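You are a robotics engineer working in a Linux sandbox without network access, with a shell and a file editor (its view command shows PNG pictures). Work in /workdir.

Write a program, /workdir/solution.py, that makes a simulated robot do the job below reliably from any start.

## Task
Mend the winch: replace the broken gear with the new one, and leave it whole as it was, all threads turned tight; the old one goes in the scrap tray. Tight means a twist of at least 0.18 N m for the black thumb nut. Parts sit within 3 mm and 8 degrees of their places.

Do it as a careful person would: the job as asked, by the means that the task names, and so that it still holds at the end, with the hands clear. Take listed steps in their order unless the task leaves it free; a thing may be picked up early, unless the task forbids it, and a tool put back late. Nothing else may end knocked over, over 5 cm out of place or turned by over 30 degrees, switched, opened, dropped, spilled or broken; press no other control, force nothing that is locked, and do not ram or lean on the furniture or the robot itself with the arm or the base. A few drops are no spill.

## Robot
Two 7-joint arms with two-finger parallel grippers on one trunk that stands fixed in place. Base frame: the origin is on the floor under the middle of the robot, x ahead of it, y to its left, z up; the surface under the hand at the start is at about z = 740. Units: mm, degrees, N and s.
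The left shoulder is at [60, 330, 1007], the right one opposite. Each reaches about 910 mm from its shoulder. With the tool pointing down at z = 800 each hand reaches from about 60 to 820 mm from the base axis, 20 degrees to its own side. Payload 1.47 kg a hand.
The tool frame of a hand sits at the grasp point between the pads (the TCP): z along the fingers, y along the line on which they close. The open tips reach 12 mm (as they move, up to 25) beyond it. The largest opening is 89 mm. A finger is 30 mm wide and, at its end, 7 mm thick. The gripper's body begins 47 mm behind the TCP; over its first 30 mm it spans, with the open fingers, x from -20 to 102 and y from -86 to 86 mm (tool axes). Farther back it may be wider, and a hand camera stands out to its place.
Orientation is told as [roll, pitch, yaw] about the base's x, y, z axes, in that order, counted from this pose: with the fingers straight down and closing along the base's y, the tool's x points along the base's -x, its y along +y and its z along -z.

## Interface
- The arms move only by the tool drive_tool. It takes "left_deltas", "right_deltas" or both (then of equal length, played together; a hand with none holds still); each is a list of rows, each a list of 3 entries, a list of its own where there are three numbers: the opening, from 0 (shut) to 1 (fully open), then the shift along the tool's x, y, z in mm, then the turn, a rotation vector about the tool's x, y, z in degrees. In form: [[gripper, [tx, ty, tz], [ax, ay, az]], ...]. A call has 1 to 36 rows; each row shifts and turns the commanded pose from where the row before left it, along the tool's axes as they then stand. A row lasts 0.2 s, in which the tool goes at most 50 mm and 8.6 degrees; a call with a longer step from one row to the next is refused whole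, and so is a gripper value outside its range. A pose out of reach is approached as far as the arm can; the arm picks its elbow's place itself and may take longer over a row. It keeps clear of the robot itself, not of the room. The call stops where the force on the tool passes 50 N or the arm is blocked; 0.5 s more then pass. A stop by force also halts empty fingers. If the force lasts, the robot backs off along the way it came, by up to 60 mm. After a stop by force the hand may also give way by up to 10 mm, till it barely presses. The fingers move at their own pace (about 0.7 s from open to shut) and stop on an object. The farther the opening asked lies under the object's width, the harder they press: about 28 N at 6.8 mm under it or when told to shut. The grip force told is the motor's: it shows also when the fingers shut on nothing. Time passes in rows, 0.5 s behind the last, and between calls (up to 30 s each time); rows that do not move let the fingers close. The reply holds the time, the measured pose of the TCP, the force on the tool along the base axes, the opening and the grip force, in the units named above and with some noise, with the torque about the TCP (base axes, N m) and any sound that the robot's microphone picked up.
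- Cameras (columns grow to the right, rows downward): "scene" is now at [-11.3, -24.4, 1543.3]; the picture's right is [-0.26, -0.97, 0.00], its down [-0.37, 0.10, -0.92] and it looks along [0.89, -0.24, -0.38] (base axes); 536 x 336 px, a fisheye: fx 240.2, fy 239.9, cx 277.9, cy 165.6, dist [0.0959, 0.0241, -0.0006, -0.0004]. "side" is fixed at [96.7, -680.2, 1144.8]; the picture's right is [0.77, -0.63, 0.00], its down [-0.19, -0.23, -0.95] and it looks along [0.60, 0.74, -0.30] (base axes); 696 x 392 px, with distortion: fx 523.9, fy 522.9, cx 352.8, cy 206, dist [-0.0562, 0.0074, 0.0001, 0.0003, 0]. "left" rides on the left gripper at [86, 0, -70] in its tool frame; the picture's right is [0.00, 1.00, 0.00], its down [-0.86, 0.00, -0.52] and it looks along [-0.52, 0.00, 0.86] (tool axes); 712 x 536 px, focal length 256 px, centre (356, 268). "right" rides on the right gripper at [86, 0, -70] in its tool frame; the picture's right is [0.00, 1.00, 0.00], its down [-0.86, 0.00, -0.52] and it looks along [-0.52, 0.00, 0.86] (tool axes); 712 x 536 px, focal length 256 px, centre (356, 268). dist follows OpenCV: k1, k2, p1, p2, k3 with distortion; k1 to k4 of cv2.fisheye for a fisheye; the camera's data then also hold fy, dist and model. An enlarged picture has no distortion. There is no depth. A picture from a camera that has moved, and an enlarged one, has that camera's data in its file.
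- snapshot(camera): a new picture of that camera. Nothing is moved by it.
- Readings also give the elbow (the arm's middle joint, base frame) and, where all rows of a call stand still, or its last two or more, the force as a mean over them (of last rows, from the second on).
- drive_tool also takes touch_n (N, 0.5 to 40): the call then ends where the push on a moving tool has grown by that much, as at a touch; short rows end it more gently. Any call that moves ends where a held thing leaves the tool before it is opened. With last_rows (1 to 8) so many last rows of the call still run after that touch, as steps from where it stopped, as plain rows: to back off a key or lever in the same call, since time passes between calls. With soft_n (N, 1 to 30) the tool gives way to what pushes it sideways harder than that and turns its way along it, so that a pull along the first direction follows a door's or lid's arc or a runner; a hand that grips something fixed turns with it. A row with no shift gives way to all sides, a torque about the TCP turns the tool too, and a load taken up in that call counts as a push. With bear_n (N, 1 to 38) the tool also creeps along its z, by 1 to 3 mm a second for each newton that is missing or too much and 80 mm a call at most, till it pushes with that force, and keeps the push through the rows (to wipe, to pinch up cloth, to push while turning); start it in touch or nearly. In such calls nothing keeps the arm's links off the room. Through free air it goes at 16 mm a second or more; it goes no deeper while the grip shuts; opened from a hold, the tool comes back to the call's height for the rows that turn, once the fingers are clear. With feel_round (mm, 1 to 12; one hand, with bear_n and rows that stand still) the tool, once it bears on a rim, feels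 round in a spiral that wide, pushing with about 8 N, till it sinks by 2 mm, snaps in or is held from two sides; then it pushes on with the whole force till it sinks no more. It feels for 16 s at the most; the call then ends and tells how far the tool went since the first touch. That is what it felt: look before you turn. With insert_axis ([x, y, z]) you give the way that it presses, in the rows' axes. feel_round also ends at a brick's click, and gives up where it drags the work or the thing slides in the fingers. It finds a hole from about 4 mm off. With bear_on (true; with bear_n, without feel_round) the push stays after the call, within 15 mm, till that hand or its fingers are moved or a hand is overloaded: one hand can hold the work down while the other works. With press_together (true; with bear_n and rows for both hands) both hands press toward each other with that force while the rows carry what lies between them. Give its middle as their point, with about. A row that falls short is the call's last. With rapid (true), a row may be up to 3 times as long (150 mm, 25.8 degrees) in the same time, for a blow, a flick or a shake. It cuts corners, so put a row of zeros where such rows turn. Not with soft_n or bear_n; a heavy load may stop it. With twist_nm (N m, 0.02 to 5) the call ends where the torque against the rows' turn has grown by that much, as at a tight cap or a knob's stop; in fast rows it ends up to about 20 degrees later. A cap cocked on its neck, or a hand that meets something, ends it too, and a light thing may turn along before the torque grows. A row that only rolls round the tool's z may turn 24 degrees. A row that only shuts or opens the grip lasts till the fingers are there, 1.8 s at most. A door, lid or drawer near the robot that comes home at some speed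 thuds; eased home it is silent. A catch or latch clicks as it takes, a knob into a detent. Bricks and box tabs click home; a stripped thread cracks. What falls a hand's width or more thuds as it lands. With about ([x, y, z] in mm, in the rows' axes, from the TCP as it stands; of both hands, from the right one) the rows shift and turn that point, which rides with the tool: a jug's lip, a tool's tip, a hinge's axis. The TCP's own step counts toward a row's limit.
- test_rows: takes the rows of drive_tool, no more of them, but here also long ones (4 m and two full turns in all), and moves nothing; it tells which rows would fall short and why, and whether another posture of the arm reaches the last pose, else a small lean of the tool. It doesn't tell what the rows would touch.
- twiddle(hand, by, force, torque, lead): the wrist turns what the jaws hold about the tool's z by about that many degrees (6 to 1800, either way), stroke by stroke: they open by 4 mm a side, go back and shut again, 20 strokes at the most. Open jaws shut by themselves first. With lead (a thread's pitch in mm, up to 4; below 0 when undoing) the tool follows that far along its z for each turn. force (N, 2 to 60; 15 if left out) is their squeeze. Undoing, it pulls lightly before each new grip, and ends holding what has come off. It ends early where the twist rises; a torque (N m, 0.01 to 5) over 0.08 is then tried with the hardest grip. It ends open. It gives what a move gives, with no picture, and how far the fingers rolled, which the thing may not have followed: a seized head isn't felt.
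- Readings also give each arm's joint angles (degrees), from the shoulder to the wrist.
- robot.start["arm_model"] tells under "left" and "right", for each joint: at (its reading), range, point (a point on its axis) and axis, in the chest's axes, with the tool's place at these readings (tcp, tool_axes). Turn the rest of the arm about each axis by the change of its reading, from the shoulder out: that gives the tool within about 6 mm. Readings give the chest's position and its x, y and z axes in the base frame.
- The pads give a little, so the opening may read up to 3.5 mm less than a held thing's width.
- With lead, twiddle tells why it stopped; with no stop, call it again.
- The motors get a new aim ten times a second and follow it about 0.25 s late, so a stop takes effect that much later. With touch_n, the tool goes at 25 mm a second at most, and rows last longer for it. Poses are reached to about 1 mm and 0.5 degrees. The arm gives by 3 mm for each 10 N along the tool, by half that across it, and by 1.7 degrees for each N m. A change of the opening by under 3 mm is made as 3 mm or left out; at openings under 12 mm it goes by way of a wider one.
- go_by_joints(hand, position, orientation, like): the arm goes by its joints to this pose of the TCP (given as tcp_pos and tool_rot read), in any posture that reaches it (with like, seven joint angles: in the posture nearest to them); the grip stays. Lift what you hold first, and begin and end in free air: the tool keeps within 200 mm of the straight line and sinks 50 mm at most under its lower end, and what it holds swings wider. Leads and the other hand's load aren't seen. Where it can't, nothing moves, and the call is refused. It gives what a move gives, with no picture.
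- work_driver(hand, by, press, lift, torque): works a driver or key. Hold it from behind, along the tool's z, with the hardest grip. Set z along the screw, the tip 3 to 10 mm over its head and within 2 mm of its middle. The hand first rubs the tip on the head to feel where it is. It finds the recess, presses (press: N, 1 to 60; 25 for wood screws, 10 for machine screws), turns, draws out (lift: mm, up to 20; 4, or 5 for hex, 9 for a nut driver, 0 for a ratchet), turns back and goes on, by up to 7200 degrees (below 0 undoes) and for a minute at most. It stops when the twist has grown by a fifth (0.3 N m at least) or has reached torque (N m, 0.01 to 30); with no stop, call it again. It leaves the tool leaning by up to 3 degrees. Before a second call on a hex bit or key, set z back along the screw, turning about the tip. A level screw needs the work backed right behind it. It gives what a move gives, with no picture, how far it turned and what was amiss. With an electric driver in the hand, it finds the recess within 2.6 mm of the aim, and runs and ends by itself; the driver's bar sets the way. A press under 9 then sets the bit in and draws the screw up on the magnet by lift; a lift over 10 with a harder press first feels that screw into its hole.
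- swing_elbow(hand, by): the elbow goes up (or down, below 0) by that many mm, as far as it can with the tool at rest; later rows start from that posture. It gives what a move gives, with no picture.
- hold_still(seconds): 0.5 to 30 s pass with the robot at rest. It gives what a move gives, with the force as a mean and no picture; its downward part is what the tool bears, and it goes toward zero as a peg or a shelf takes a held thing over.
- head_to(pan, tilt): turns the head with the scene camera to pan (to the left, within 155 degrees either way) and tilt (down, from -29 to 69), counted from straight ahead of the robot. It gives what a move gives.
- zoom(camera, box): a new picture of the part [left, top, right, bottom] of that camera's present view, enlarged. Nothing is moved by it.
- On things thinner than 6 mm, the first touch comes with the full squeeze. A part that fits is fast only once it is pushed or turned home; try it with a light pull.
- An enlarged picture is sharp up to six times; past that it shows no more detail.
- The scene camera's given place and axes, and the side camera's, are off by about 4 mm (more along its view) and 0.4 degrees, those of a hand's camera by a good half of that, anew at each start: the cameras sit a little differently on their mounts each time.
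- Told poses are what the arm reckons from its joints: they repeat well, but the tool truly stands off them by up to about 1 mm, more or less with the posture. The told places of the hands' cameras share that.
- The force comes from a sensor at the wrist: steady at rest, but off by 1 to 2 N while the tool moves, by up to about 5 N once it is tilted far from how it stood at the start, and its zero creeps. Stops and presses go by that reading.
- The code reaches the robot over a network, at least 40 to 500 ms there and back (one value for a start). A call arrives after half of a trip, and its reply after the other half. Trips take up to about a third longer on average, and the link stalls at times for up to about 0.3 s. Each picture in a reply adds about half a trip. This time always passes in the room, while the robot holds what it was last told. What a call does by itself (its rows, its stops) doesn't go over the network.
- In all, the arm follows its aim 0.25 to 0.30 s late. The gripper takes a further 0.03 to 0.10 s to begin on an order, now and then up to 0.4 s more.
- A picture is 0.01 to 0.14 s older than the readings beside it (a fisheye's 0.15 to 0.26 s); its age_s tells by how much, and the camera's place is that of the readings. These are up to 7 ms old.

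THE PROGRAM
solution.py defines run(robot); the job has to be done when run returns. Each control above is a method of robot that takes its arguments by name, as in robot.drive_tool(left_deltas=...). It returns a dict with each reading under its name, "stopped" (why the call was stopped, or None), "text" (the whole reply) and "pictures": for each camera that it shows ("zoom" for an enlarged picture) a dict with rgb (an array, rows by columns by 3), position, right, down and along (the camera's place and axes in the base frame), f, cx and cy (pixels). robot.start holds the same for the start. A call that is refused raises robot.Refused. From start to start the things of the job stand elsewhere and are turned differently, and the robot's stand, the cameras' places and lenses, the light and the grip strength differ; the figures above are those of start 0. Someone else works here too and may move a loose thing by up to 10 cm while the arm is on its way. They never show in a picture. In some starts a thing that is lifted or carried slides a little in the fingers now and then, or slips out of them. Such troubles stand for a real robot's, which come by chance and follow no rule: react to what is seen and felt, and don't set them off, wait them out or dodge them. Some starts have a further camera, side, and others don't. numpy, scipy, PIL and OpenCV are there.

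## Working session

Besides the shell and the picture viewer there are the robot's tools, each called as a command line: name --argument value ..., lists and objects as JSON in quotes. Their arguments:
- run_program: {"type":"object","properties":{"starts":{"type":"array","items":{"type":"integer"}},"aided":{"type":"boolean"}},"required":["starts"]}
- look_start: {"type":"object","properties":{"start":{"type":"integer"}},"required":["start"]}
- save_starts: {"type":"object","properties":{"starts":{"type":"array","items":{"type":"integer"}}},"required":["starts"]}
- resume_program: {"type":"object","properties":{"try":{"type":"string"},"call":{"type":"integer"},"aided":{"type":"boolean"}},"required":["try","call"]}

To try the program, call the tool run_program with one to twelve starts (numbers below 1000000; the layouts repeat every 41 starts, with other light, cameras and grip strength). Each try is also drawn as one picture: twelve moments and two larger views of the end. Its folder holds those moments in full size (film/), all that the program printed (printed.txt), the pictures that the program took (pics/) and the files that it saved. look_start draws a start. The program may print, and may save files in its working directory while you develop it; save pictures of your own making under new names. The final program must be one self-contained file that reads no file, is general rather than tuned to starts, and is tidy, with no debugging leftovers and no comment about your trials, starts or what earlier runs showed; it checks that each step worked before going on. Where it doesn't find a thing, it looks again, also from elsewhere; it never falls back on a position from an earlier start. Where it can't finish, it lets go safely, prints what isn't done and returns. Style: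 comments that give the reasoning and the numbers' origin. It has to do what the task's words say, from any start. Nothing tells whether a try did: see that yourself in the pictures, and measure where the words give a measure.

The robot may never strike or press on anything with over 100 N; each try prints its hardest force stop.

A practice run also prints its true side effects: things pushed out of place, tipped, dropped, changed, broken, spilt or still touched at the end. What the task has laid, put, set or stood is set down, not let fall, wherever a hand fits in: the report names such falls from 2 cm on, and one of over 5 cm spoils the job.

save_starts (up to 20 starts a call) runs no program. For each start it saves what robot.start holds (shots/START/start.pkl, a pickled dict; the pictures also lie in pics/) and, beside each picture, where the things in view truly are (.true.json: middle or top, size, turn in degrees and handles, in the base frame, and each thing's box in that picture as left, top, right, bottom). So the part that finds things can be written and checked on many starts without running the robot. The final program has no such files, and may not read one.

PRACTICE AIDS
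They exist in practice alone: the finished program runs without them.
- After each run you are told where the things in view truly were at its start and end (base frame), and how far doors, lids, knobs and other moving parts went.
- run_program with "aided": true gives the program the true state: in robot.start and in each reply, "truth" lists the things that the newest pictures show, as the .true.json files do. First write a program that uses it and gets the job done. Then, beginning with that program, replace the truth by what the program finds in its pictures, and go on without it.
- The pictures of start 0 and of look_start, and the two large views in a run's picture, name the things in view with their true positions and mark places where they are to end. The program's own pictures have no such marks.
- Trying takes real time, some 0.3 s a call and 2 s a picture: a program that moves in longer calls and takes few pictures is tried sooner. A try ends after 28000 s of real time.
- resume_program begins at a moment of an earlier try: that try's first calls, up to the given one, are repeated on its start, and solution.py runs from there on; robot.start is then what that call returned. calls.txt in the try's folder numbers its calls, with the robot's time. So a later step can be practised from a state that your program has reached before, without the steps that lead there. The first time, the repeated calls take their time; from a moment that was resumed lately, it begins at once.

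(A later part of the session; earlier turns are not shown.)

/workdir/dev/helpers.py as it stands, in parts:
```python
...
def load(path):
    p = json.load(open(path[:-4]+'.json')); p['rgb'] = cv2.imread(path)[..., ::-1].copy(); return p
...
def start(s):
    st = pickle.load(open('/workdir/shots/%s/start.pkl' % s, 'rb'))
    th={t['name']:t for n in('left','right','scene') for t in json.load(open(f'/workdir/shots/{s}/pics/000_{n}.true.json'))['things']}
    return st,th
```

```bash
cd /workdir && cut -c1-260 runs/011_start0/log.txt | head -190
```

```text
   0.0   FIT survey board n 4 share 0.88 [647.13  -5.64 740.  ] yaw -0.3 tilt 0.0  
   0.0 > calibrate left
   0.0 > park right
   2.7    #1 r drive 10  [339.3, -329.8, 1029.7] [-0.1, -0.3, -39.9] F [0.2, -0.2, -0.3] Tz -0.01 w 88.9 q7 -108.7 el [-39, -516, 1217] 
   6.3    #2 l drive 15  [617.0, -18.4, 900.9] [-0.3, 0.0, 8.2] F [-0.2, 0.1, -0.5] Tz 0.0 w 88.9 q7 -143.2 el [249, 194, 1192] 
   6.3    #3 snapshot left
   6.3 > park right
   9.1    #4 l drive 9  [617.1, -18.3, 900.4] [0.1, -0.1, 62.9] F [0.0, 0.1, -0.1] Tz -0.01 w 88.9 q7 -91.1 el [243, 182, 1189] 
   9.1    #5 snapshot left
   9.1 > park right
  11.8    #6 l drive 9  [618.1, -18.1, 899.3] [-0.2, -0.4, 118.1] F [0.0, -0.2, -0.1] Tz -0.01 w 88.9 q7 -39.4 el [236, 166, 1182] 
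  11.8    #7 snapshot left
  11.8 < calibrate True cpu 0.2
  11.8    mount [ 0.52  1.7   3.86  0.07 -0.07 -0.02] winch [644.8   -0.84 740.  ] yaw -0.1 tilt 0.0
  11.8 > calibrate right
  11.8 > park left
  16.3    #8 l drive 18  [339.5, 329.6, 1030.5] [-0.5, 0.0, 40.2] F [0.3, -0.1, -0.2] Tz -0.01 w 88.9 q7 -109.6 el [-43, 512, 1219] 
  20.5    #9 r drive 18  [614.6, -14.4, 899.6] [0.1, 0.1, -10.5] F [0.1, -0.3, -0.5] Tz 0.0 w 88.9 q7 -155.9 el [214, -153, 1190] 
  20.5    #10 snapshot right
  20.5 > park left
  23.2    #11 r drive 9  [615.2, -13.4, 899.9] [0.0, 0.0, -65.0] F [-0.3, -0.3, -1.0] Tz -0.01 w 88.9 q7 -104.0 el [209, -139, 1180] 
  23.2    #12 snapshot right
  23.2 > park left
  25.9    #13 r drive 9  [613.8, -13.8, 900.4] [0.1, 0.1, -120.4] F [0.0, -0.4, -0.8] Tz -0.01 w 88.9 q7 -52.0 el [202, -123, 1168] 
  25.9    #14 snapshot right
  25.9 < calibrate True cpu 0.1
  25.9    mount [ 2.64  0.66 -0.32  0.1  -0.31 -0.03] winch [646.2    0.76 740.  ] yaw -0.1 tilt 0.0
  25.9   FIT see_leaflet leaflet n 12 share 0.83 [ 766.63 -112.35  740.  ] yaw -8.8 tilt 25.0  
  25.9 > see_on_table scrap tray ['.', '.']
  25.9   FIT see_on_table scrap tray n 1 share 0.54 [ 626.22 -290.56  740.  ] yaw -0.1 tilt 0.0 moved [ 10.54 -12.73   0.     0.     0.    -1.6 ] TRUE [626.0, -290.0, 755.0] yaw -90.0 tilt 0 z [740.0, 770.0]
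  25.9   FIT see_on_table scrap tray n 1 share 0.55 [ 626.23 -290.58  740.  ] yaw -0.1 tilt 0.0 moved [ -1.98 -18.54   0.     0.     0.     1.8 ] TRUE [626.0, -290.0, 755.0] yaw -90.0 tilt 0 z [740.0, 770.0]
  25.9   FIT see_on_table scrap tray n 1 share 0.55 [ 626.22 -290.57  740.  ] yaw -0.1 tilt 0.0 moved [ 1.71 -0.42  0.    0.    0.   -0.24] TRUE [626.0, -290.0, 755.0] yaw -90.0 tilt 0 z [740.0, 770.0]
  25.9 < see_on_table False cpu 0.5
  25.9 > search scrap tray [646.2    0.76 740.  ]
  25.9 > park left
  30.7    #15 r drive 16  [646.0, 0.7, 899.9] [-0.2, 0.0, -10.7] F [0.0, -0.6, -0.9] Tz -0.01 w 88.9 q7 -153.5 el [248, -153, 1155] 
  30.7    #16 snapshot right
  30.7   FIT board share 0.85 [646.21   1.05 739.95] yaw -0.2 tilt 0.0
  30.7 > park left
  33.8    #17 r drive 11  [646.4, 0.5, 899.8] [-0.1, 0.0, -80.4] F [0.3, -0.3, -0.3] Tz -0.01 w 88.9 q7 -86.6 el [245, -142, 1146] 
  33.8    #18 snapshot right
  33.8   FIT board share 0.94 [646.31   0.86 740.23] yaw -0.1 tilt 0.0
  33.8 > see_on_table scrap tray ['.', '.']
  33.8   FIT see_on_table scrap tray n 1 share 0.49 [ 625.25 -258.21  740.  ] yaw 1.7 tilt 0.0 moved [ 0.37 12.67  0.    0.    0.    1.03] TRUE [626.0, -290.0, 755.0] yaw -90.0 tilt 0 z [740.0, 770.0]
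  33.8   FIT see_on_table scrap tray n 1 share 0.62 [ 625.32 -252.24  740.  ] yaw 1.2 tilt 0.0 moved [-8.11 -3.27  0.    0.    0.    7.32] TRUE [626.0, -290.0, 755.0] yaw -90.0 tilt 0 z [740.0, 770.0]
  33.8   FIT see_on_table scrap tray n 1 share 0.60 [ 626.1  -290.67  740.  ] yaw 1.1 tilt 0.0 moved [1.27 0.68 0.   0.   0.   1.41] TRUE [626.0, -290.0, 755.0] yaw -90.0 tilt 0 z [740.0, 770.0]
  33.8   FIT see_on_table scrap tray n 1 share 0.48 [ 625.26 -258.17  740.  ] yaw 1.7 tilt 0.0 moved [-1.17 10.01  0.    0.    0.    1.98] TRUE [626.0, -290.0, 755.0] yaw -90.0 tilt 0 z [740.0, 770.0]
  33.8   FIT see_on_table scrap tray n 1 share 0.47 [ 625.24 -258.04  740.  ] yaw 1.9 tilt 0.0 moved [-7.76  6.8   0.    0.    0.    2.22] TRUE [626.0, -290.0, 755.0] yaw -90.0 tilt 0 z [740.0, 770.0]
  33.8 < see_on_table True cpu 0.5
  33.8 > see_on_table new gear ['.', '.']
  33.8   FIT see_on_table new gear n 1 share 0.65 [666.36 309.11 740.  ] yaw 21.3 tilt 0.0 moved [ 8.98  5.32  0.    0.    0.   21.16] TRUE [663.0, 308.0, 751.0] yaw 4.0 tilt 0 z [740.0, 762.0]
  33.8   FIT see_on_table new gear n 1 share 0.65 [666.28 308.98 740.  ] yaw -68.3 tilt 0.0 moved [5.02 7.04 0.   0.   0.   9.64] TRUE [663.0, 308.0, 751.0] yaw 4.0 tilt 0 z [740.0, 762.0]
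  33.8 < see_on_table True cpu 0.1
  33.8 > move thumb nut table
  33.8 > plan ['left', 'right'] thumb nut table
  33.8 < plan ['right', '[646.2    0.76 829.56] yaw 169.9 tilt 180.0'] cpu 0.2
  33.8 > approach right thumb nut [646.2    0.76 829.56] yaw 169.9 tilt 180.0
  36.0    #19 r drive 1  [646.4, 0.5, 899.9] [-0.1, 0.0, -80.4] F [0.4, -0.3, -0.4] Tz -0.01 w 38.1 q7 -86.6 el [245, -142, 1146] 
  36.0 > park left
  38.9    #20 r drive 11  [645.7, 1.1, 910.4] [0.0, -0.2, -10.3] F [0.1, -0.2, -0.8] Tz -0.02 w 38.1 q7 -153.8 el [248, -154, 1157] 
  38.9    #21 snapshot right
  38.9    #22 zoom right
  38.9   FIT board share 0.85 [646.22   1.08 739.98] yaw -0.2 tilt 0.0
  38.9   FIT see_again black thumb nut n 1 share 0.96 [646.22   1.08 802.19] yaw -0.1 tilt 0.0 moved [0.   0.   0.19 0.   0.   0.  ] TRUE [646.0, 0.0, 808.0] yaw -90.0 tilt 0 z [802.0, 815.0]
  40.9    #23 r drive 4  [645.5, 0.5, 854.3] [-0.1, -0.1, -9.8] F [0.3, -0.3, -0.6] Tz 0.0 w 38.1 q7 -155.3 el [248, -147, 1147] 
  43.3    #24 r drive 9 {'touch_n': 8.0} [645.4, 0.5, 829.5] [-0.1, -0.1, -9.8] F [0.2, -0.1, -0.6] Tz 0.0 w 38.1 q7 -156.4 el [249, -141, 1139] 
  43.3    #25 snapshot right
  43.3    #26 zoom right
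  43.3   FIT board share 0.70 [646.21   1.03 739.71] yaw -0.1 tilt 0.0
  43.3   FIT see_again black thumb nut n 1 share 0.73 [646.21   1.03 802.32] yaw -0.1 tilt 0.0 moved [0.   0.   0.14 0.   0.   0.  ] TRUE [646.0, 0.0, 808.0] yaw -90.0 tilt 0 z [802.0, 815.0]
  45.0    #27 r drive 3 {'touch_n': 8.0} [645.5, 0.6, 829.7] [0.0, -0.1, -10.3] F [-0.2, -0.1, -0.4] Tz 0.0 w 38.1 q7 -155.9 el [248, -141, 1139] 
  45.0 > unscrew right
  45.9    #28 r drive 1  [645.5, 0.6, 829.8] [0.0, -0.2, -10.3] F [-0.2, -0.1, -0.3] Tz 0.0 w 38.1 q7 -155.9 el [248, -141, 1139] 
  49.1    #29 r drive 13  [646.6, 1.0, 830.6] [-0.2, 0.0, 109.3] F [0.0, -0.2, -0.4] Tz -0.01 w 38.1 q7 75.8 el [233, -104, 1094] 
  50.2    #30 r drive 1  [645.9, 0.7, 830.2] [0.0, 0.0, 109.5] F [-0.6, -1.2, -0.7] Tz 0.0 w 24.4 q7 75.6 el [234, -104, 1094] 
  53.5    #31 r drive 13  [646.0, 0.5, 830.9] [0.0, -0.1, -10.4] F [-0.2, -1.7, -0.7] Tz 0.02 w 24.0 q7 -155.8 el [249, -142, 1138] 
  54.9    #32 r drive 1  [645.9, 0.4, 830.9] [0.1, 0.0, -10.3] F [0.1, -0.2, -1.1] Tz -0.01 w 38.5 q7 -156.0 el [249, -142, 1139] 
  58.2    #33 r drive 13  [646.2, 0.5, 830.4] [-0.1, 0.1, 109.5] F [0.0, -0.1, -0.8] Tz 0.0 w 38.5 q7 75.7 el [234, -104, 1094] 
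  59.5    #34 r drive 1  [645.8, 0.3, 830.4] [0.0, 0.1, 109.4] F [-1.9, -1.2, -0.7] Tz -0.03 w 25.5 q7 75.7 el [233, -104, 1094] 
  62.7    #35 r drive 13  [645.6, 0.5, 831.1] [-0.1, 0.0, -10.3] F [0.3, -0.6, -0.5] Tz -0.01 w 25.5 q7 -155.6 el [250, -143, 1139] 
  63.8    #36 r drive 1  [646.2, 1.5, 831.1] [0.0, 0.0, -10.3] F [0.3, -0.2, -0.5] Tz -0.01 w 37.6 q7 -155.5 el [250, -142, 1138] 
  67.0    #37 r drive 13  [646.4, 0.7, 831.3] [0.0, 0.1, 109.1] F [-0.2, -0.5, -0.6] Tz 0.0 w 37.6 q7 76.1 el [234, -104, 1094] 
  68.1    #38 r drive 1  [645.7, 1.4, 831.9] [0.1, 0.1, 109.7] F [-3.8, -1.4, 1.2] Tz -0.03 w 25.5 q7 75.6 el [234, -105, 1094] 
  71.7    #39 r drive 13  [646.7, 0.4, 832.6] [0.1, -0.1, -10.5] F [2.5, -1.3, 0.8] Tz -0.03 w 25.5 q7 -155.9 el [249, -141, 1139] 
  72.7    #40 r drive 1  [645.9, 0.7, 832.1] [0.2, -0.1, -10.4] F [-0.1, -0.3, -0.9] Tz -0.01 w 37.6 q7 -156.0 el [248, -141, 1139] 
  76.0    #41 r drive 13  [646.6, 0.4, 831.6] [-0.3, -0.1, 109.1] F [-0.2, -0.8, -0.1] Tz 0.0 w 37.6 q7 75.7 el [232, -104, 1094] 
  77.0    #42 r drive 1  [645.9, 0.7, 831.8] [-0.2, -0.3, 109.3] F [-1.6, -0.4, -0.2] Tz -0.01 w 24.0 q7 75.6 el [232, -104, 1095] 
  80.3    #43 r drive 13  [646.5, 0.5, 832.3] [-0.1, -0.1, -10.5] F [-2.3, -3.2, 0.2] Tz -0.02 w 24.0 q7 -155.8 el [249, -141, 1138] 
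  81.3    #44 r drive 1  [646.3, 1.4, 832.8] [0.4, -0.1, -10.4] F [0.2, 0.0, -0.3] Tz -0.01 w 38.5 q7 -156.1 el [248, -141, 1139] 
  84.6    #45 r drive 13  [646.4, 1.6, 832.4] [-0.1, 0.0, 109.1] F [0.0, -0.3, -0.5] Tz -0.01 w 38.5 q7 76.1 el [234, -104, 1093] 
  85.7    #46 r drive 1  [646.1, 0.2, 832.2] [0.0, 0.1, 109.2] F [-1.4, -1.9, -0.7] Tz -0.01 w 25.5 q7 75.8 el [233, -104, 1094] 
  89.0    #47 r drive 13  [645.8, 0.7, 832.9] [0.0, 0.2, -10.4] F [-2.3, -1.3, -0.3] Tz -0.03 w 25.5 q7 -156.0 el [249, -141, 1138] 
  90.0    #48 r drive 1  [646.1, 1.2, 833.1] [-0.1, 0.2, -10.4] F [-0.5, -0.4, -0.4] Tz -0.01 w 37.6 q7 -155.9 el [250, -141, 1137] 
  93.3    #49 r drive 13  [646.1, 1.8, 833.5] [-0.1, 0.0, 109.2] F [0.2, 0.1, -0.3] Tz 0.0 w 37.6 q7 75.9 el [233, -104, 1093] 
  94.6    #50 r drive 1  [645.7, 0.8, 833.3] [0.1, 0.1, 109.3] F [-2.5, -1.1, 0.4] Tz -0.02 w 25.5 q7 75.8 el [234, -104, 1093] 
  98.0    #51 r drive 13  [646.2, 0.5, 833.9] [0.2, -0.1, -10.5] F [-1.0, -0.7, -0.9] Tz -0.04 w 25.5 q7 -156.4 el [248, -140, 1138] 
  99.0    #52 r drive 1  [646.5, 1.5, 834.1] [0.2, -0.1, -10.5] F [-0.3, 0.0, -0.8] Tz -0.01 w 37.6 q7 -156.3 el [248, -140, 1137] 
 102.3    #53 r drive 13  [646.8, 0.8, 834.3] [-0.2, -0.3, 109.4] F [0.0, -0.1, -0.6] Tz -0.01 w 37.6 q7 75.4 el [233, -104, 1094] 
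 103.3    #54 r drive 1  [645.9, 0.7, 833.6] [-0.1, -0.2, 109.4] F [-1.0, -0.4, -0.4] Tz -0.01 w 24.0 q7 75.4 el [233, -104, 1094] 
 106.6    #55 r drive 13  [646.2, 0.5, 834.2] [0.0, -0.2, -10.6] F [-1.6, -1.9, -0.4] Tz 0.02 w 24.0 q7 -156.1 el [247, -139, 1138] 
 107.7    #56 r drive 1  [646.2, 1.3, 835.0] [0.0, -0.2, -10.5] F [0.4, -0.2, -0.7] Tz -0.01 w 38.5 q7 -156.1 el [248, -139, 1138] 
 110.9    #57 r drive 13  [646.1, 0.9, 835.3] [-0.1, 0.1, 109.2] F [0.4, 0.4, -0.3] Tz -0.01 w 38.5 q7 75.8 el [233, -104, 1093] 
 112.2    #58 r drive 1  [645.6, 1.2, 834.6] [0.1, 0.0, 109.3] F [-1.7, -0.8, -0.4] Tz -0.02 w 25.5 q7 75.8 el [233, -104, 1093] 
 115.4    #59 r drive 13  [646.5, 0.8, 835.3] [0.0, -0.2, -10.3] F [2.4, -0.6, -0.5] Tz 0.01 w 25.5 q7 -156.2 el [248, -140, 1139] 
 115.4 > comes_away right
 116.8    #60 r drive 8 {'touch_n': 3} [646.6, 0.8, 835.3] [0.0, -0.2, -10.4] F [-0.1, -1.1, -0.4] Tz 0.02 w 25.5 q7 -156.1 el [248, -141, 1139] ['stopped in row 4 (right hand): TOUCH; the commanded pose now l']
 118.0    #61 r drive 3  [646.6, 0.8, 835.3] [0.0, -0.2, -10.4] F [-0.2, -0.7, -0.4] Tz 0.01 w 25.5 q7 -156.1 el [248, -141, 1138] 
 118.0 < comes_away False cpu 0.0
 119.1    #62 r drive 1  [645.4, 0.7, 834.3] [0.0, -0.1, -10.4] F [-0.1, 0.0, -0.5] Tz -0.01 w 37.6 q7 -156.1 el [247, -140, 1139] 
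 122.3    #63 r drive 13  [646.2, 1.6, 835.3] [-0.1, 0.1, 109.4] F [0.0, -0.5, -0.1] Tz 0.0 w 37.6 q7 75.9 el [233, -104, 1094] 
 123.4    #64 r drive 1  [645.8, 1.1, 834.5] [0.1, 0.1, 109.5] F [-1.5, -1.2, -0.3] Tz -0.03 w 25.5 q7 75.7 el [234, -104, 1094] 
 126.6    #65 r drive 13  [646.5, 0.5, 835.4] [0.0, -0.1, -10.2] F [-2.6, -2.8, 0.5] Tz -0.02 w 25.5 q7 -156.1 el [248, -141, 1139] 
 126.6 > comes_away right
 128.1    #66 r drive 8 {'touch_n': 3} [646.5, 0.5, 835.4] [0.1, -0.1, -10.5] F [-1.0, -1.1, -0.3] Tz 0.02 w 25.5 q7 -156.0 el [248, -141, 1139] ['stopped in row 4 (right hand): TOUCH; the commanded pose now l']
 129.3    #67 r drive 3  [646.5, 0.5, 835.4] [0.1, -0.1, -10.5] F [-0.9, -0.8, -0.2] Tz 0.01 w 25.5 q7 -156.0 el [248, -141, 1139] 
 129.3 < comes_away False cpu 0.0
 130.4    #68 r drive 1  [646.5, 0.5, 835.4] [0.1, -0.1, -10.5] F [-0.4, 0.0, -0.2] Tz -0.01 w 37.6 q7 -156.0 el [248, -141, 1139] 
 133.7    #69 r drive 13  [646.6, 1.6, 836.1] [0.0, 0.1, 109.1] F [0.0, -0.2, -0.4] Tz -0.02 w 37.6 q7 76.3 el [234, -105, 1095] 
 134.9    #70 r drive 1  [646.0, 0.9, 835.4] [0.2, 0.1, 109.2] F [-3.3, -1.0, 0.3] Tz -0.02 w 24.0 q7 76.2 el [235, -105, 1095] 
 138.2    #71 r drive 13  [646.4, 0.9, 835.6] [0.0, 0.1, -10.5] F [-0.1, -0.2, -0.3] Tz -0.02 w 24.0 q7 -155.6 el [249, -142, 1139] 
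 138.2 > comes_away right
 140.4    #72 r drive 8 {'touch_n': 3} [646.1, 1.2, 841.0] [0.0, 0.0, -10.6] F [-0.2, 0.1, -0.8] Tz -0.01 w 24.0 q7 -155.3 el [249, -143, 1141] 
 140.4 < comes_away True cpu 0.0
 140.4 > set_down right table
 140.4 > carry right table
 142.1    #73 r drive 5 {'touch_n': 12} [646.0, 1.1, 852.1] [0.0, 0.0, -10.6] F [-0.2, -0.3, -1.2] Tz -0.01 w 24.0 q7 -155.0 el [248, -145, 1145] 
 142.1 > park left
 146.4    #74 r drive 18  [465.9, -149.0, 808.6] [0.2, -0.1, -20.2] F [0.0, -0.1, -0.4] Tz -0.01 w 24.0 q7 -155.2 el [121, -213, 1274] 
 146.4 > line_up right table
 146.4    #75 snapshot right
 146.4    #76 zoom right
 146.4   FIT line_up black thumb nut n 1 share 1.00 [ 466.14 -148.83  780.88] yaw -10.2 tilt 0.2 moved [-0.18 -0.   -0.15  0.    0.    0.  ] TRUE [466.0, -149.0, 787.0] yaw 138.0 tilt 0 z [781.0, 794.0]
 146.4 < line_up [ 466.21 -148.97  740.  ] yaw -10.1 tilt 0.0 cpu 0.1
 146.4 > park left
 148.1    #77 r drive 3  [466.0, -148.9, 809.6] [0.2, -0.1, -20.2] F [-0.3, 0.0, -0.1] Tz -0.01 w 24.0 q7 -155.1 el [120, -213, 1274] 
 150.9    #78 r drive 11 {'touch_n': 4} [466.4, -148.9, 777.5] [0.2, -0.1, -20.2] F [-0.3, -0.2, -0.2] Tz -0.01 w 24.0 q7 -159.4 el [135, -194, 1261] 
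 150.9 > lower right [ 466.21 -148.97  740.  ] yaw -10.1 tilt 0.0
 152.9    #79 r drive 8 {'touch_n': 4} [466.6, -149.1, 767.7] [0.2, 0.0, -20.1] F [-0.4, 0.1, 0.3] Tz 0.0 w 24.0 q7 -160.6 el [140, -190, 1257] ['stopped in row 7 (right hand): TOUCH; the commanded pose now l']
 152.9 < lower -0.001309940544501842 cpu 0.0
 152.9 > release right [ 466.21 -148.97  740.  ] yaw -10.1 tilt 0.0
 154.0    #80 r drive 1  [466.6, -149.1, 767.6] [0.2, 0.0, -20.1] F [0.0, 0.0, -0.4] Tz 0.0 w 38.5 q7 -160.6 el [140, -190, 1257] 
 156.4    #81 r drive 9 {'touch_n': 20} [466.5, -149.3, 792.8] [0.2, 0.0, -20.2] F [0.0, 0.0, -0.1] Tz -0.01 w 38.5 q7 -156.7 el [129, -207, 1269] 
 157.9    #82 r drive 4  [466.3, -149.2, 847.5] [0.2, -0.1, -20.1] F [-0.1, 0.2, -0.6] Tz -0.01 w 38.5 q7 -148.1 el [110, -247, 1288] 
 157.9    #83 snapshot right
 157.9    #84 zoom right
 157.9   FIT see_again black thumb nut n 1 share 1.00 [ 466.78 -148.92  740.  ] yaw -11.9 tilt 0.0 moved [ 0.57  0.04  0.    0.    0.   -1.71] TRUE [466.0, -149.0, 746.0] yaw 138.0 tilt 0 z [740.0, 753.0]
 157.9 > move bridge plate table
 157.9 > plan ['left', 'right'] bridge plate table
 157.9 < plan ['left', '[646.17 -12.04 821.67] yaw -90.1 tilt 180.0'] cpu 0.2
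 157.9 > approach left bridge plate [646.17 -12.04 821.67] yaw -90.1 tilt 180.0
 159.8    #85 l drive 1  [339.6, 329.5, 1030.5] [-0.5, 0.0, 40.3] F [0.1, 0.5, 0.3] Tz -0.01 w 42.5 q7 -109.7 el [-43, 511, 1219] 
 159.8 > park right
 163.0    #86 r drive 13  [339.0, -331.2, 1029.2] [0.0, 0.1, -39.9] F [0.0, -0.5, 0.0] Tz 0.0 w 38.5 q7 -108.0 el [-36, -523, 1213] 
 167.5    #87 l drive 19  [647.7, -11.2, 903.2] [-0.2, 0.1, 90.1] F [-0.3, 0.3, 0.5] Tz 0.0 w 42.5 q7 -69.3 el [259, 167, 1157] 
 167.5    #88 snapshot left
 167.5    #89 zoom left
 167.5   FIT board share 0.93 [644.65  -0.9  740.22] yaw -0.1 tilt 0.0
 167.5   FIT see_again red bridge plate n 1 share 1.00 [644.83  -1.03 796.27] yaw -0.2 tilt 0.3 moved [ 0.18 -0.13  0.27 -0.24  0.07 -0.01] TRUE [646.0, -13.0, 799.0] yaw -90.0 tilt 0 z [796.0, 802.0]
 169.4    #90 l drive 4  [645.1, -13.8, 846.7] [0.1, 0.6, 89.6] F [0.0, 0.4, 0.4] Tz -0.01 w 42.5 q7 -71.5 el [258, 156, 1146] 
 171.8    #91 l drive 9 {'touch_n': 8.0} [645.6, -13.7, 822.0] [0.1, 0.6, 89.6] F [0.1, 0.2, 0.5] Tz 0.0 w 42.5 q7 -71.9 el [260, 154, 1139] 
 171.8    #92 snapshot left
 171.8    #93 zoom left
 171.8   FIT board share 0.88 [645.01  -0.54 740.41] yaw -0.2 tilt 0.0
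 171.8   FIT see_again red bridge plate n 1 share 0.98 [645.11  -0.66 796.55] yaw -0.2 tilt 0.2 moved [ 0.1  -0.12  0.28  0.01  0.02 -0.02] TRUE [646.0, -13.0, 799.0] yaw -90.0 tilt 0 z [796.0, 802.0]
 173.6    #94 l drive 3 {'touch_n': 8.0} [645.6, -13.7, 822.1] [0.0, 0.1, 90.1] F [0.3, 0.3, 0.2] Tz 0.0 w 42.5 q7 -71.1 el [260, 153, 1138] 
 174.7    #95 l drive 1  [645.6, -13.7, 822.1] [0.0, 0.1, 90.1] F [0.2, 0.1, 0.2] Tz 0.0 w 27.9 q7 -71.1 el [260, 153, 1138] 
 174.7 > set_down left table
 174.7 > carry left table
 177.4    #96 l drive 10 {'touch_n': 12} [645.0, -13.7, 851.8] [0.0, 0.1, 90.1] F [0.1, 0.1, -0.7] Tz -0.01 w 27.9 q7 -70.4 el [258, 158, 1148] 
 177.4 > park right
 181.0    #97 l drive 15  [464.1, 65.2, 850.6] [0.0, 0.1, 90.1] F [0.2, 0.2, -0.3] Tz 0.0 w 27.9 q7 -65.4 el [130, 236, 1281] 
 181.0 > line_up left table
 181.0    #98 snapshot left
 181.0    #99 zoom left
 181.0   FIT line_up red bridge plate n 1 share 1.00 [463.85  78.37 824.63] yaw -0.1 tilt 0.2 moved [-0.15  0.27 -0.39  0.15 -0.17 -0.22] TRUE [465.0, 66.0, 828.0] yaw -90.0 tilt 0 z [825.0, 831.0]
 181.0 < line_up [465.01  79.46 740.  ] yaw -0.2 tilt 0.0 cpu 0.1
 181.0 > park right
 182.9    #100 l drive 3  [465.6, 66.9, 851.5] [0.0, 0.1, 90.1] F [0.1, 0.2, 0.0] Tz 0.0 w 27.9 q7 -65.6 el [130, 236, 1281] 
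 187.8    #101 l drive 21 {'touch_n': 4} [465.7, 66.9, 775.1] [0.0, 0.1, 90.1] F [0.2, 0.3, 0.1] Tz 0.0 w 27.9 q7 -72.9 el [152, 194, 1255] 
 187.8 > lower left [465.01  79.46 740.  ] yaw -0.2 tilt 0.0
 189.8    #102 l drive 8 {'touch_n': 4} [466.3, 66.7, 765.9] [0.0, 0.1, 90.2] F [0.3, 0.4, 0.3] Tz 0.01 w 27.9 q7 -73.6 el [156, 190, 1251] ['stopped in row 7 (left hand): TOUCH; the commanded pose now li']
 189.8 < lower -0.1962813131723351 cpu 0.0
 189.8 > release left [465.01  79.46 740.  ] yaw -0.2 tilt 0.0
 190.8    #103 l drive 1  [466.3, 66.7, 765.9] [0.0, 0.1, 90.1] F [0.4, 0.3, 0.1] Tz 0.0 w 42.5 q7 -73.6 el [156, 190, 1251] 
 193.3    #104 l drive 9 {'touch_n': 20} [466.0, 66.3, 790.7] [0.0, 0.1, 90.1] F [0.1, 0.3, 0.3] Tz -0.01 w 42.5 q7 -71.2 el [148, 203, 1261] 
 194.7    #105 l drive 4  [466.3, 67.0, 845.8] [0.0, 0.1, 90.1] F [0.0, 0.1, 0.2] Tz 0.0 w 42.5 q7 -66.1 el [132, 234, 1279] 
 194.7    #106 snapshot left
 194.7    #107 zoom left
 194.7   FIT see_again red bridge plate n 1 share 1.00 [465.59  79.34 740.  ] yaw -0.1 tilt 0.0 moved [ 0.58 -0.12  0.    0.    0.    0.01] TRUE [466.0, 67.0, 743.0] yaw -90.0 tilt 0 z [740.0, 746.0]
 194.7 > move broken gear tray
```

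View /workdir/runs/011_start0/film.png

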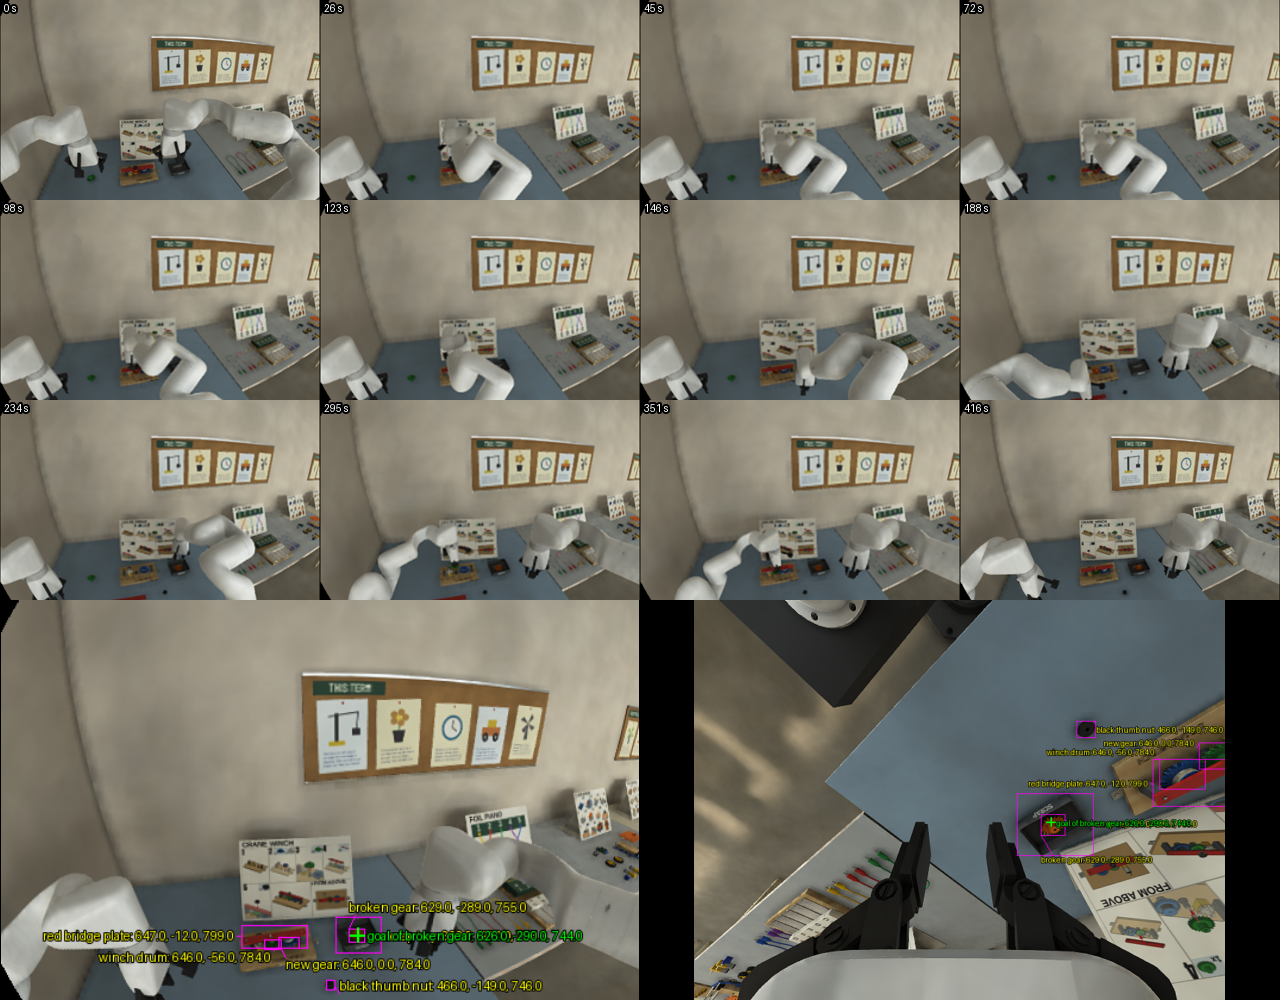

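```bash
cd /workdir && L=runs/011_start0/log.txt; grep -v "snapshot\|zoom \|> park" $L | sed -n '165,$p' | grep "FIT\|!!!\|<\|mesh\|bear\|stopped\|el \[-" | cut -c1-215 | sed 's/TRUE/T/; s/  */ /g' | head -90
```

```text
 222.0 FIT line_up broken gear n 1 share 0.85 [ 625.44 -252. 780.28] yaw 69.5 tilt 0.2 moved [-0.68 0.44 0.17 0.31 -0.15 18.18] T [627.0, -251.0, 791.0] yaw -38.0 tilt 0 z [780.0, 802.0]
 222.0 FIT see_on_table scrap tray n 1 share 0.78 [ 625.56 -290.3 740. ] yaw -0.0 tilt 0.0 moved [18.6 -0.69 0. 0. 0. -0.51] T [626.0, -290.0, 755.0] yaw -90.0 tilt 0 z [740.0, 770.0]
 222.0 FIT see_on_table scrap tray n 1 share 0.78 [ 625.53 -290.34 740. ] yaw -0.1 tilt 0.0 moved [11.75 -3.51 0. 0. 0. 1.4 ] T [626.0, -290.0, 755.0] yaw -90.0 tilt 0 z [740.0, 770.0]
 222.0 FIT see_on_table scrap tray n 1 share 0.77 [ 625.89 -290.15 740. ] yaw 0.4 tilt 0.0 moved [-0.81 -5.37 0. 0. 0. 0.54] T [626.0, -290.0, 755.0] yaw -90.0 tilt 0 z [740.0, 770.0]
 222.0 FIT see_on_table scrap tray n 1 share 0.78 [ 626.29 -289.98 740. ] yaw 0.8 tilt 0.0 moved [-17.65 -23.52 0. 0. 0. -0.78] T [626.0, -290.0, 755.0] yaw -90.0 tilt 0 z [740.0, 770.0]
 222.0 FIT see_on_table scrap tray n 1 share 0.78 [ 626.36 -289.96 740. ] yaw 0.8 tilt 0.0 moved [ 1.04 -37.72 0. 0. 0. -0.32] T [626.0, -290.0, 755.0] yaw -90.0 tilt 0 z [740.0, 770.0]
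 222.0 < see_on_table True cpu 0.2
 222.0 < line_up [ 626.36 -289.96 744. ] yaw 70.8 tilt 0.0 cpu 0.3
 229.1 #125 r drive 8 {'touch_n': 4} [627.5, -290.8, 779.1] [-0.1, -0.1, -37.1] F [0.0, -0.2, 0.1] Tz 0.0 w 20.0 q7 -154.7 el [257, -245, 1213] ['stopped in row 7 (right hand): TOUCH; the commanded pose now l']
 229.1 < lower 0.5752556635818564 cpu 0.0
 234.1 FIT see_on_table scrap tray n 1 share 0.77 [ 625.81 -290.26 740. ] yaw -0.0 tilt 0.0 moved [ 0.46 -1.05 0. 0. 0. 0.08] T [626.0, -290.0, 755.0] yaw -90.0 tilt 0 z [740.0, 770.0]
 234.1 FIT see_on_table scrap tray n 1 share 0.78 [ 625.9 -290.31 740. ] yaw 0.1 tilt 0.0 moved [-0.46 -0.35 0. 0. 0. -0.76] T [626.0, -290.0, 755.0] yaw -90.0 tilt 0 z [740.0, 770.0]
 234.1 < see_on_table True cpu 0.2
 234.1 FIT see_again broken gear n 1 share 0.66 [ 627.59 -290.41 744. ] yaw 70.9 tilt 0.0 moved [ 1.23 -0.45 0. 0. 0. 0.02] T [629.0, -289.0, 755.0] yaw -37.0 tilt 0 z [744.0, 766.0]
 234.1 < plan ['left', '[666.36 309.11 774.69] yaw -138.7 tilt 180.0'] cpu 0.4
 236.3 #131 l drive 1 [337.7, 330.0, 1028.1] [0.0, -0.1, 40.0] F [-0.1, 0.0, 0.2] Tz 0.0 w 32.3 q7 -107.6 el [-36, 523, 1212] 
 239.8 #132 r drive 14 [339.3, -332.7, 1029.1] [0.2, -0.1, -39.9] F [0.1, 0.0, -0.6] Tz 0.0 w 31.9 q7 -121.4 el [-72, -447, 1247] 
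 243.4 FIT see_again new gear n 1 share 0.86 [662.29 307.03 740. ] yaw 22.1 tilt 0.0 moved [-4.08 -2.08 0. 0. 0. 0.79] T [663.0, 308.0, 751.0] yaw 4.0 tilt 0 z [740.0, 762.0]
 247.8 FIT see_again new gear n 1 share 0.85 [662.17 307.16 740. ] yaw 40.0 tilt 0.0 moved [-0.12 0.13 0. 0. 0. 17.95] T [663.0, 308.0, 751.0] yaw 4.0 tilt 0 z [740.0, 762.0]
 259.4 #143 l drive 31 [548.5, 1.0, 860.0] [0.1, -0.2, 91.0] F [-0.1, 0.3, 0.2] Tz 0.01 w 0.0 q7 -30.7 el [290, 324, 1196] ['stopped in row 24 (left hand): the held thing left the tool; the commanded pose is now
 259.4 !!! carry Mishap('the new gear has left the fingers')
 267.9 FIT board share 0.86 [645. -0.65 739.8 ] yaw -0.1 tilt 0.0
 271.0 FIT board share 0.91 [644.84 -0.73 739.72] yaw -0.2 tilt 0.0
 271.0 FIT see_anywhere new gear n 2 share 0.74 [534.05 16.95 740. ] yaw -13.3 tilt 0.0 T [535.0, 18.0, 751.0] yaw 77.0 tilt 0 z [740.0, 762.0]
 271.0 FIT see_anywhere new gear n 2 share 0.74 [533.98 16.84 740.57] yaw 4.6 tilt 0.4 T [535.0, 18.0, 751.0] yaw 77.0 tilt 0 z [740.0, 762.0]
 271.0 FIT see_anywhere new gear n 2 share 0.66 [533.19 16.54 744. ] yaw -13.4 tilt 0.0 T [535.0, 18.0, 751.0] yaw 77.0 tilt 0 z [740.0, 762.0]
 271.0 FIT see_anywhere new gear n 2 share 0.31 [531.79 16.02 752. ] yaw -48.8 tilt 0.0 T [535.0, 18.0, 751.0] yaw 77.0 tilt 0 z [740.0, 762.0]
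 271.0 FIT see_anywhere new gear n 2 share 0.74 [533.95 16.82 740.65] yaw 4.6 tilt 0.4 T [535.0, 18.0, 751.0] yaw 77.0 tilt 0 z [740.0, 762.0]
 271.0 FIT see_anywhere new gear n 2 share 0.74 [533.92 16.81 740.71] yaw -49.3 tilt 0.3 T [535.0, 18.0, 751.0] yaw 77.0 tilt 0 z [740.0, 762.0]
 271.0 FIT see_anywhere new gear n 2 share 0.34 [531.94 15.63 750.61] yaw -67.8 tilt 12.5 T [535.0, 18.0, 751.0] yaw 77.0 tilt 0 z [740.0, 762.0]
 271.0 FIT see_anywhere new gear n 2 share 0.11 [521.96 7.12 786.95] yaw -58.7 tilt 8.9 T [535.0, 18.0, 751.0] yaw 77.0 tilt 0 z [740.0, 762.0]
 271.0 FIT see_anywhere new gear n 2 share 0.00 [644.84 -0.73 772.72] yaw -0.2 tilt 0.0 T [535.0, 18.0, 751.0] yaw 77.0 tilt 0 z [740.0, 762.0]
 271.0 < see_anywhere True cpu 1.1
 271.0 < plan ['left', '[534.05 16.95 774.69] yaw -173.3 tilt 180.0'] cpu 0.8
 277.6 FIT see_again new gear n 1 share 0.83 [534.21 17.25 740. ] yaw -13.3 tilt 0.0 moved [0.16 0.3 0. 0. 0. 0.02] T [535.0, 18.0, 751.0] yaw 77.0 tilt 0 z [740.0, 762.0]
 281.9 FIT see_again new gear n 1 share 0.82 [534.52 17.21 740. ] yaw -13.3 tilt 0.0 moved [ 0.31 -0.04 0. 0. 0. -0.05] T [535.0, 18.0, 751.0] yaw 77.0 tilt 0 z [740.0, 762.0]
 294.9 FIT board share 0.91 [644.48 -0.36 740.09] yaw -0.1 tilt 0.0
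 294.9 FIT line_up new gear n 1 share 0.95 [645.27 -0.68 826.31] yaw 71.7 tilt 0.3 moved [-0.23 -0.24 0.14 -0.36 0.01 -0.04] T [646.0, 0.0, 837.0] yaw 162.0 tilt 0 z [826.0, 849.0]
 294.9 > see_mesh ['.', '.']
 294.9 FIT see_mesh winch drum n 1 share 0.96 [644.53 -55.75 772.84] yaw 7.3 tilt 0.0 moved [ 0.19 0.11 -0.25 0. 0. 7.42] T [646.0, -55.0, 784.0] yaw -90.0 tilt 0 z [773.0, 795.0]
 294.9 FIT see_mesh motor pinion n 1 share 0.00 [644.58 40.14 773.09] yaw -0.1 tilt 0.0 moved [0. 0. 0. 0. 0. 0.] T [646.0, 41.0, 784.0] yaw -90.0 tilt 0 z [773.0, 795.0]
 294.9 mesh -8.90
 294.9 < line_up [644.48 -0.36 773.09] yaw 63.0 tilt 0.0 cpu 0.1
 297.1 FIT board share 0.91 [644.38 -0.48 739.84] yaw -0.2 tilt 0.0
 297.1 FIT line_up new gear n 1 share 0.95 [644.01 -0.58 817.98] yaw 63.0 tilt 0.3 moved [ 0.05 0.05 0.08 0.11 -0.28 -0.1 ] T [645.0, 0.0, 829.0] yaw 153.0 tilt 0 z [818.0, 840.0]
 297.1 > see_mesh ['.', '.']
 297.1 FIT see_mesh winch drum n 1 share 0.96 [644.46 -55.97 772.73] yaw 7.4 tilt 0.0 moved [ 0.22 0.01 -0.11 0. 0. 7.5 ] T [646.0, -55.0, 784.0] yaw -90.0 tilt 0 z [773.0, 795.0]
 297.1 FIT see_mesh motor pinion n 1 share 0.00 [644.49 40.02 772.84] yaw -0.2 tilt 0.0 moved [0. 0. 0. 0. 0. 0.] T [646.0, 41.0, 784.0] yaw -90.0 tilt 0 z [773.0, 795.0]
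 297.1 mesh 9.00
 297.1 < line_up [644.38 -0.48 772.84] yaw 62.8 tilt 0.0 cpu 0.1
 302.9 #169 l drive 20 {'touch_n': 4} [645.5, -0.0, 815.1] [0.4, -0.2, 83.2] F [-0.2, 0.5, 0.8] Tz 0.0 w 18.7 q7 -40.4 el [352, 306, 1057] ['stopped in row 16 (left hand): TOUCH; the commanded pose now l']
 302.9 < lower 7.788820197745963 cpu 0.0
 306.5 #172 l drive 8 {'touch_n': 4} [645.4, -0.2, 815.2] [0.4, -0.2, 85.5] F [-0.1, 0.0, 0.3] Tz 0.01 w 18.7 q7 -38.2 el [352, 306, 1058] ['stopped in row 3 (left hand): TOUCH; the commanded pose now li']
 306.5 < lower 7.888820197745986 cpu 0.0
 310.4 #175 l drive 8 {'touch_n': 4} [645.5, -0.0, 814.9] [0.3, -0.2, 80.6] F [-0.2, 0.1, 1.0] Tz 0.01 w 18.7 q7 -43.0 el [352, 306, 1057] ['stopped in row 3 (left hand): TOUCH; the commanded pose now li']
 310.4 < lower 7.5888201977459175 cpu 0.0
 314.8 #178 l drive 8 {'touch_n': 4} [645.9, -0.1, 807.6] [0.4, -0.2, 87.8] F [0.2, 0.0, 0.3] Tz 0.0 w 18.7 q7 -35.8 el [353, 306, 1055] ['stopped in row 6 (left hand): TOUCH; the commanded pose now li']
 314.8 < lower 0.288820197745963 cpu 0.0
 314.8 < sink True cpu 0.0
 319.5 FIT board share 0.91 [644.52 -0.65 740.24] yaw -0.2 tilt 0.0
 319.5 FIT see_again new gear n 1 share 0.82 [645.09 -0.44 773.01] yaw 67.5 tilt 0.1 moved [ 0.57 0.21 0.17 0.1 -0.09 4.65] T [646.0, 0.0, 784.0] yaw 158.0 tilt 0 z [773.0, 795.0]
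 319.5 < plan ['left', '[465.55 66.54 765.67] yaw -90.1 tilt 180.0'] cpu 0.2
 323.9 FIT see_again red bridge plate n 1 share 1.00 [465.3 79.55 740. ] yaw -0.2 tilt 0.0 moved [-0.29 0.21 0. 0. 0. -0. ] T [466.0, 67.0, 743.0] yaw -90.0 tilt 0 z [740.0, 746.0]
 328.3 FIT see_again red bridge plate n 1 share 1.00 [465.42 79.41 740. ] yaw -0.1 tilt 0.0 moved [ 0.12 -0.13 0. 0. 0. 0.01] T [466.0, 67.0, 743.0] yaw -90.0 tilt 0 z [740.0, 746.0]
 339.8 FIT board share 0.89 [644.73 -0.56 740.14] yaw -0.2 tilt 0.0
 339.8 FIT line_up red bridge plate n 1 share 1.00 [635.13 -1.27 825.67] yaw -0.1 tilt 0.3 moved [-0.14 -0.29 0.11 0.05 0.23 -0.22] T [636.0, -13.0, 829.0] yaw -90.0 tilt 0 z [826.0, 832.0]
 339.8 < line_up [644.73 -0.56 796.14] yaw -0.2 tilt 0.0 cpu 0.1
 342.2 FIT board share 0.90 [644.31 -0.58 740.24] yaw -0.2 tilt 0.0
 342.2 FIT line_up red bridge plate n 1 share 1.00 [641.08 1.66 821.3 ] yaw -0.1 tilt 0.1 moved [-0.05 0. 0.01 -0. 0.06 0.02] T [642.0, -10.0, 825.0] yaw -90.0 tilt 0 z [821.0, 828.0]
 342.2 < line_up [644.31 -0.58 796.24] yaw -0.2 tilt 0.0 cpu 0.1
 345.6 #202 l drive 11 {'touch_n': 4} [643.6, -9.9, 837.2] [-0.4, 0.2, 90.6] F [-0.2, -0.1, 0.8] Tz 0.01 w 27.9 q7 -31.9 el [353, 301, 1051] ['stopped in row 6 (left hand): TOUCH; the commanded pose now li']
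 345.6 < lower 15.392008375763112 cpu 0.0
 351.4 #203 l drive 1 {'bear_n': 6, 'feel_round': 4, 'insert_axis': [-0.0, 0.0, 1.0]} [644.7, -12.9, 821.3] [-1.1, 0.4, 89.9] F [0.0, -0.3, 0.7] Tz 0.0 w 27.9 q7 -32.0 el [354, 303, 1045] ['the left tool went sin
 354.1 < lower 18.892008375763112 cpu 0.0
 372.8 #205 l drive 1 {'bear_n': 6, 'feel_round': 4, 'insert_axis': [-0.01, 0.02, 1.0]} [645.7, -12.9, 821.2] [-0.9, 0.5, 90.5] F [-3.0, -0.5, 5.3] Tz 0.03 w 28.4 q7 -31.8 el [354, 302, 1047] ['the left tool went
 373.8 < lower -0.7079916242369109 cpu 0.0
 373.8 < sink True cpu 0.0
 377.4 FIT board share 0.90 [644.64 -0.39 740.16] yaw -0.2 tilt 0.0
 377.4 FIT see_again red bridge plate n 1 share 1.00 [645.45 -0.07 796.04] yaw -0.2 tilt 0.1 moved [ 0.81 0.33 -0.2 -0.11 0.1 -0.05] T [647.0, -12.0, 799.0] yaw -90.0 tilt 0 z [796.0, 802.0]
 377.4 < plan ['right', '[ 466.78 -148.92 767.56] yaw 158.1 tilt 180.0'] cpu 0.1
 379.3 #212 r drive 1 [339.3, -332.7, 1029.2] [0.2, -0.1, -39.9] F [0.4, 0.3, -0.5] Tz -0.01 w 38.1 q7 -121.5 el [-72, -447, 1247] 
 383.8 #213 l drive 20 [383.1, 230.7, 983.9] [-0.7, -0.4, 52.3] F [0.0, 0.2, 0.0] Tz -0.01 w 42.5 q7 -54.3 el [208, 580, 1072] ['the left upper arm leant on something, up to 33 N', 'hardest press of base, trunk 
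 383.8 !!! park Mishap('the left arm was stopped: stopped in row 16 (left hand): the arm was blocked (upper arm on something outside); the commanded pose is now the measured one')
 393.4 #219 l drive 11 [382.8, 217.0, 934.6] [0.5, -0.2, 59.5] F [0.3, 0.0, -0.4] Tz -0.01 w 42.5 q7 -45.2 el [216, 579, 1054] ['the left upper arm leant on something, up to 50 N', 'hardest press of base, trunk 
 393.4 !!! search Mishap('the left arm was stopped: stopped in row 7 (left hand): the arm was blocked (upper arm on something outside); the commanded pose is now the measured one')
 403.3 FIT see_anywhere black thumb nut n 14 share 0.57 [ 655.98 -121.92 740. ] yaw 50.0 tilt 0.0 T [466.0, -149.0, 746.0] yaw 138.0 tilt 0 z [740.0, 753.0]
 403.3 FIT see_anywhere black thumb nut n 14 share 0.67 [ 659.83 -125.35 738. ] yaw 49.9 tilt 3.4 T [466.0, -149.0, 746.0] yaw 138.0 tilt 0 z [740.0, 753.0]
 403.3 FIT see_anywhere black thumb nut n 14 share 0.64 [ 649.62 -116.63 744. ] yaw 50.0 tilt 0.0 T [466.0, -149.0, 746.0] yaw 138.0 tilt 0 z [740.0, 753.0]
 403.3 FIT see_anywhere black thumb nut n 13 share 0.50 [ 637.12 -106.09 752. ] yaw 49.9 tilt 0.0 T [466.0, -149.0, 746.0] yaw 138.0 tilt 0 z [740.0, 753.0]
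 403.3 FIT see_anywhere black thumb nut n 13 share 0.60 [ 639.66 -108.74 750.59] yaw 49.2 tilt 3.1 T [466.0, -149.0, 746.0] yaw 138.0 tilt 0 z [740.0, 753.0]
```

```bash
cd /workdir && cat dev/el.py; python3 - <<'E'
import pickle,numpy as np
for s in range(30):
    st=pickle.load(open(f'shots/{s}/start.pkl','rb'))
    print(s,st['left_tcp_pos'],st['left_elbow'],st['right_tcp_pos'],st['right_elbow'])
    if s>12: break
print(st['arm_model']['left'])
E
```

```text
import pickle, json, glob, os, sys, numpy as np, cv2
sys.path.insert(0,'dev')
from lib import *
for s in range(30):
    d=pickle.load(open(f'shots/{s}/start.pkl','rb'))
    th={}
    for f in glob.glob(f'shots/{s}/pics/*.true.json'):
        for t in json.load(open(f))['things']: th[t['name']]=t
    n=th['black thumb nut']['centre']
    if n[1]<0 or s<3: print(s,n[:2],'gear',th['new gear']['centre'][:2],'Ltcp',d['left_tcp_pos'],'el',d['left_elbow'],d['left_joint angles'],'Rel',d['right_elbow'])
def back(p,u,v,z):
    r=p['along']+p['right']*(u-p['cx'])/p['f']+p['down']*(v-p['cy'])/p['f']
    return p['position']+r*(z-p['position'][2])/r[2]
d=pickle.load(open('shots/0/start.pkl','rb')); p=d['pictures']['left']
print(back(p,711,76,740),back(p,535,388,740),back(p,400,417,740))
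p=d['pictures']['right']; print(back(p,22,98,740),back(p,180,380,740))
0 [426.0, 179.7, 1080.1] [40.9, 362.0, 1302.0] [429.6, -171.9, 1071.2] [89.9, -427.9, 1286.0]
1 [435.9, 157.2, 1063.6] [54.9, 351.2, 1304.1] [427.9, -176.4, 1054.2] [89.0, -435.0, 1283.9]
2 [415.4, 204.7, 1091.5] [88.9, 469.1, 1268.8] [383.9, -76.4, 1059.1] [51.0, -345.1, 1304.1]
3 [380.8, 90.1, 1106.1] [43.1, 345.0, 1304.2] [404.9, -223.5, 1055.8] [65.0, -479.1, 1265.1]
4 [367.1, 135.9, 1092.6] [40.7, 406.0, 1294.1] [448.3, -215.8, 1076.4] [132.0, -490.1, 1247.9]
5 [429.1, 173.7, 1010.6] [47.0, 357.0, 1303.0] [433.5, -161.8, 1043.7] [90.1, -415.1, 1290.7]
6 [368.0, 134.9, 1104.6] [41.0, 404.0, 1295.0] [415.1, -204.7, 1068.8] [75.9, -460.0, 1274.0]
7 [451.8, 98.5, 1034.0] [84.0, 314.2, 1303.0] [387.6, -253.0, 1061.0] [46.9, -502.0, 1248.7]
8 [404.5, 225.3, 1049.1] [8.9, 387.0, 1295.0] [434.3, -159.0, 1027.5] [90.9, -412.0, 1290.9]
9 [375.6, 109.7, 1065.0] [41.2, 375.0, 1301.0] [381.2, -262.6, 1116.2] [48.1, -499.1, 1250.8]
10 [368.3, 132.7, 1077.6] [41.1, 404.9, 1294.2] [421.6, -191.2, 1070.5] [82.1, -447.1, 1280.1]
11 [408.0, 217.1, 1056.6] [81.0, 487.0, 1259.0] [445.0, -126.4, 1042.3] [74.1, -336.9, 1304.0]
12 [442.3, 135.1, 1064.3] [74.1, 352.0, 1304.0] [467.0, -224.6, 1005.8] [114.0, -464.0, 1267.1]
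13 [461.1, 204.6, 1046.8] [78.0, 392.8, 1296.9] [366.9, -136.7, 1095.4] [37.0, -403.9, 1294.2]
{'at': [70.46, -17.47, -46.24, 115.65, -12.88, 76.91, -151.56], 'range': [[-175.0, 175.0], [-116.0, 118.0], [-175.0, 175.0], [-3.0, 181.0], [-175.0, 175.0], [-95.0, 178.0], [-175.0, 175.0]], 'point': [[60.0, 330.0, 0.0], [60.0, 330.0, 0.0], [30.6, 412.9, 279.5], [77.9, 392.9, 290.4], [394.3, 240.6, 286.7], [394.3, 240.6, 286.7], [461.1, 204.3, 189.7]], 'axis': [[0.0, 0.0, -1.0], [0.9424, 0.3344, 0.0], [0.1004, -0.2829, -0.9539], [0.4214, 0.8806, -0.2168], [-0.856, 0.4652, 0.2257], [0.4776, 0.8786, 0.0003], [-0.0008, 0.0, 1.0]], 'slides': [False, False, False, False, False, False, False], 'tcp': [461.3, 204.3, 39.9], 'tool_axes': [[-1.0, 0.0015, -0.0008], [0.0015, 1.0, 0.0], [0.0008, 0.0, -1.0]]}
```

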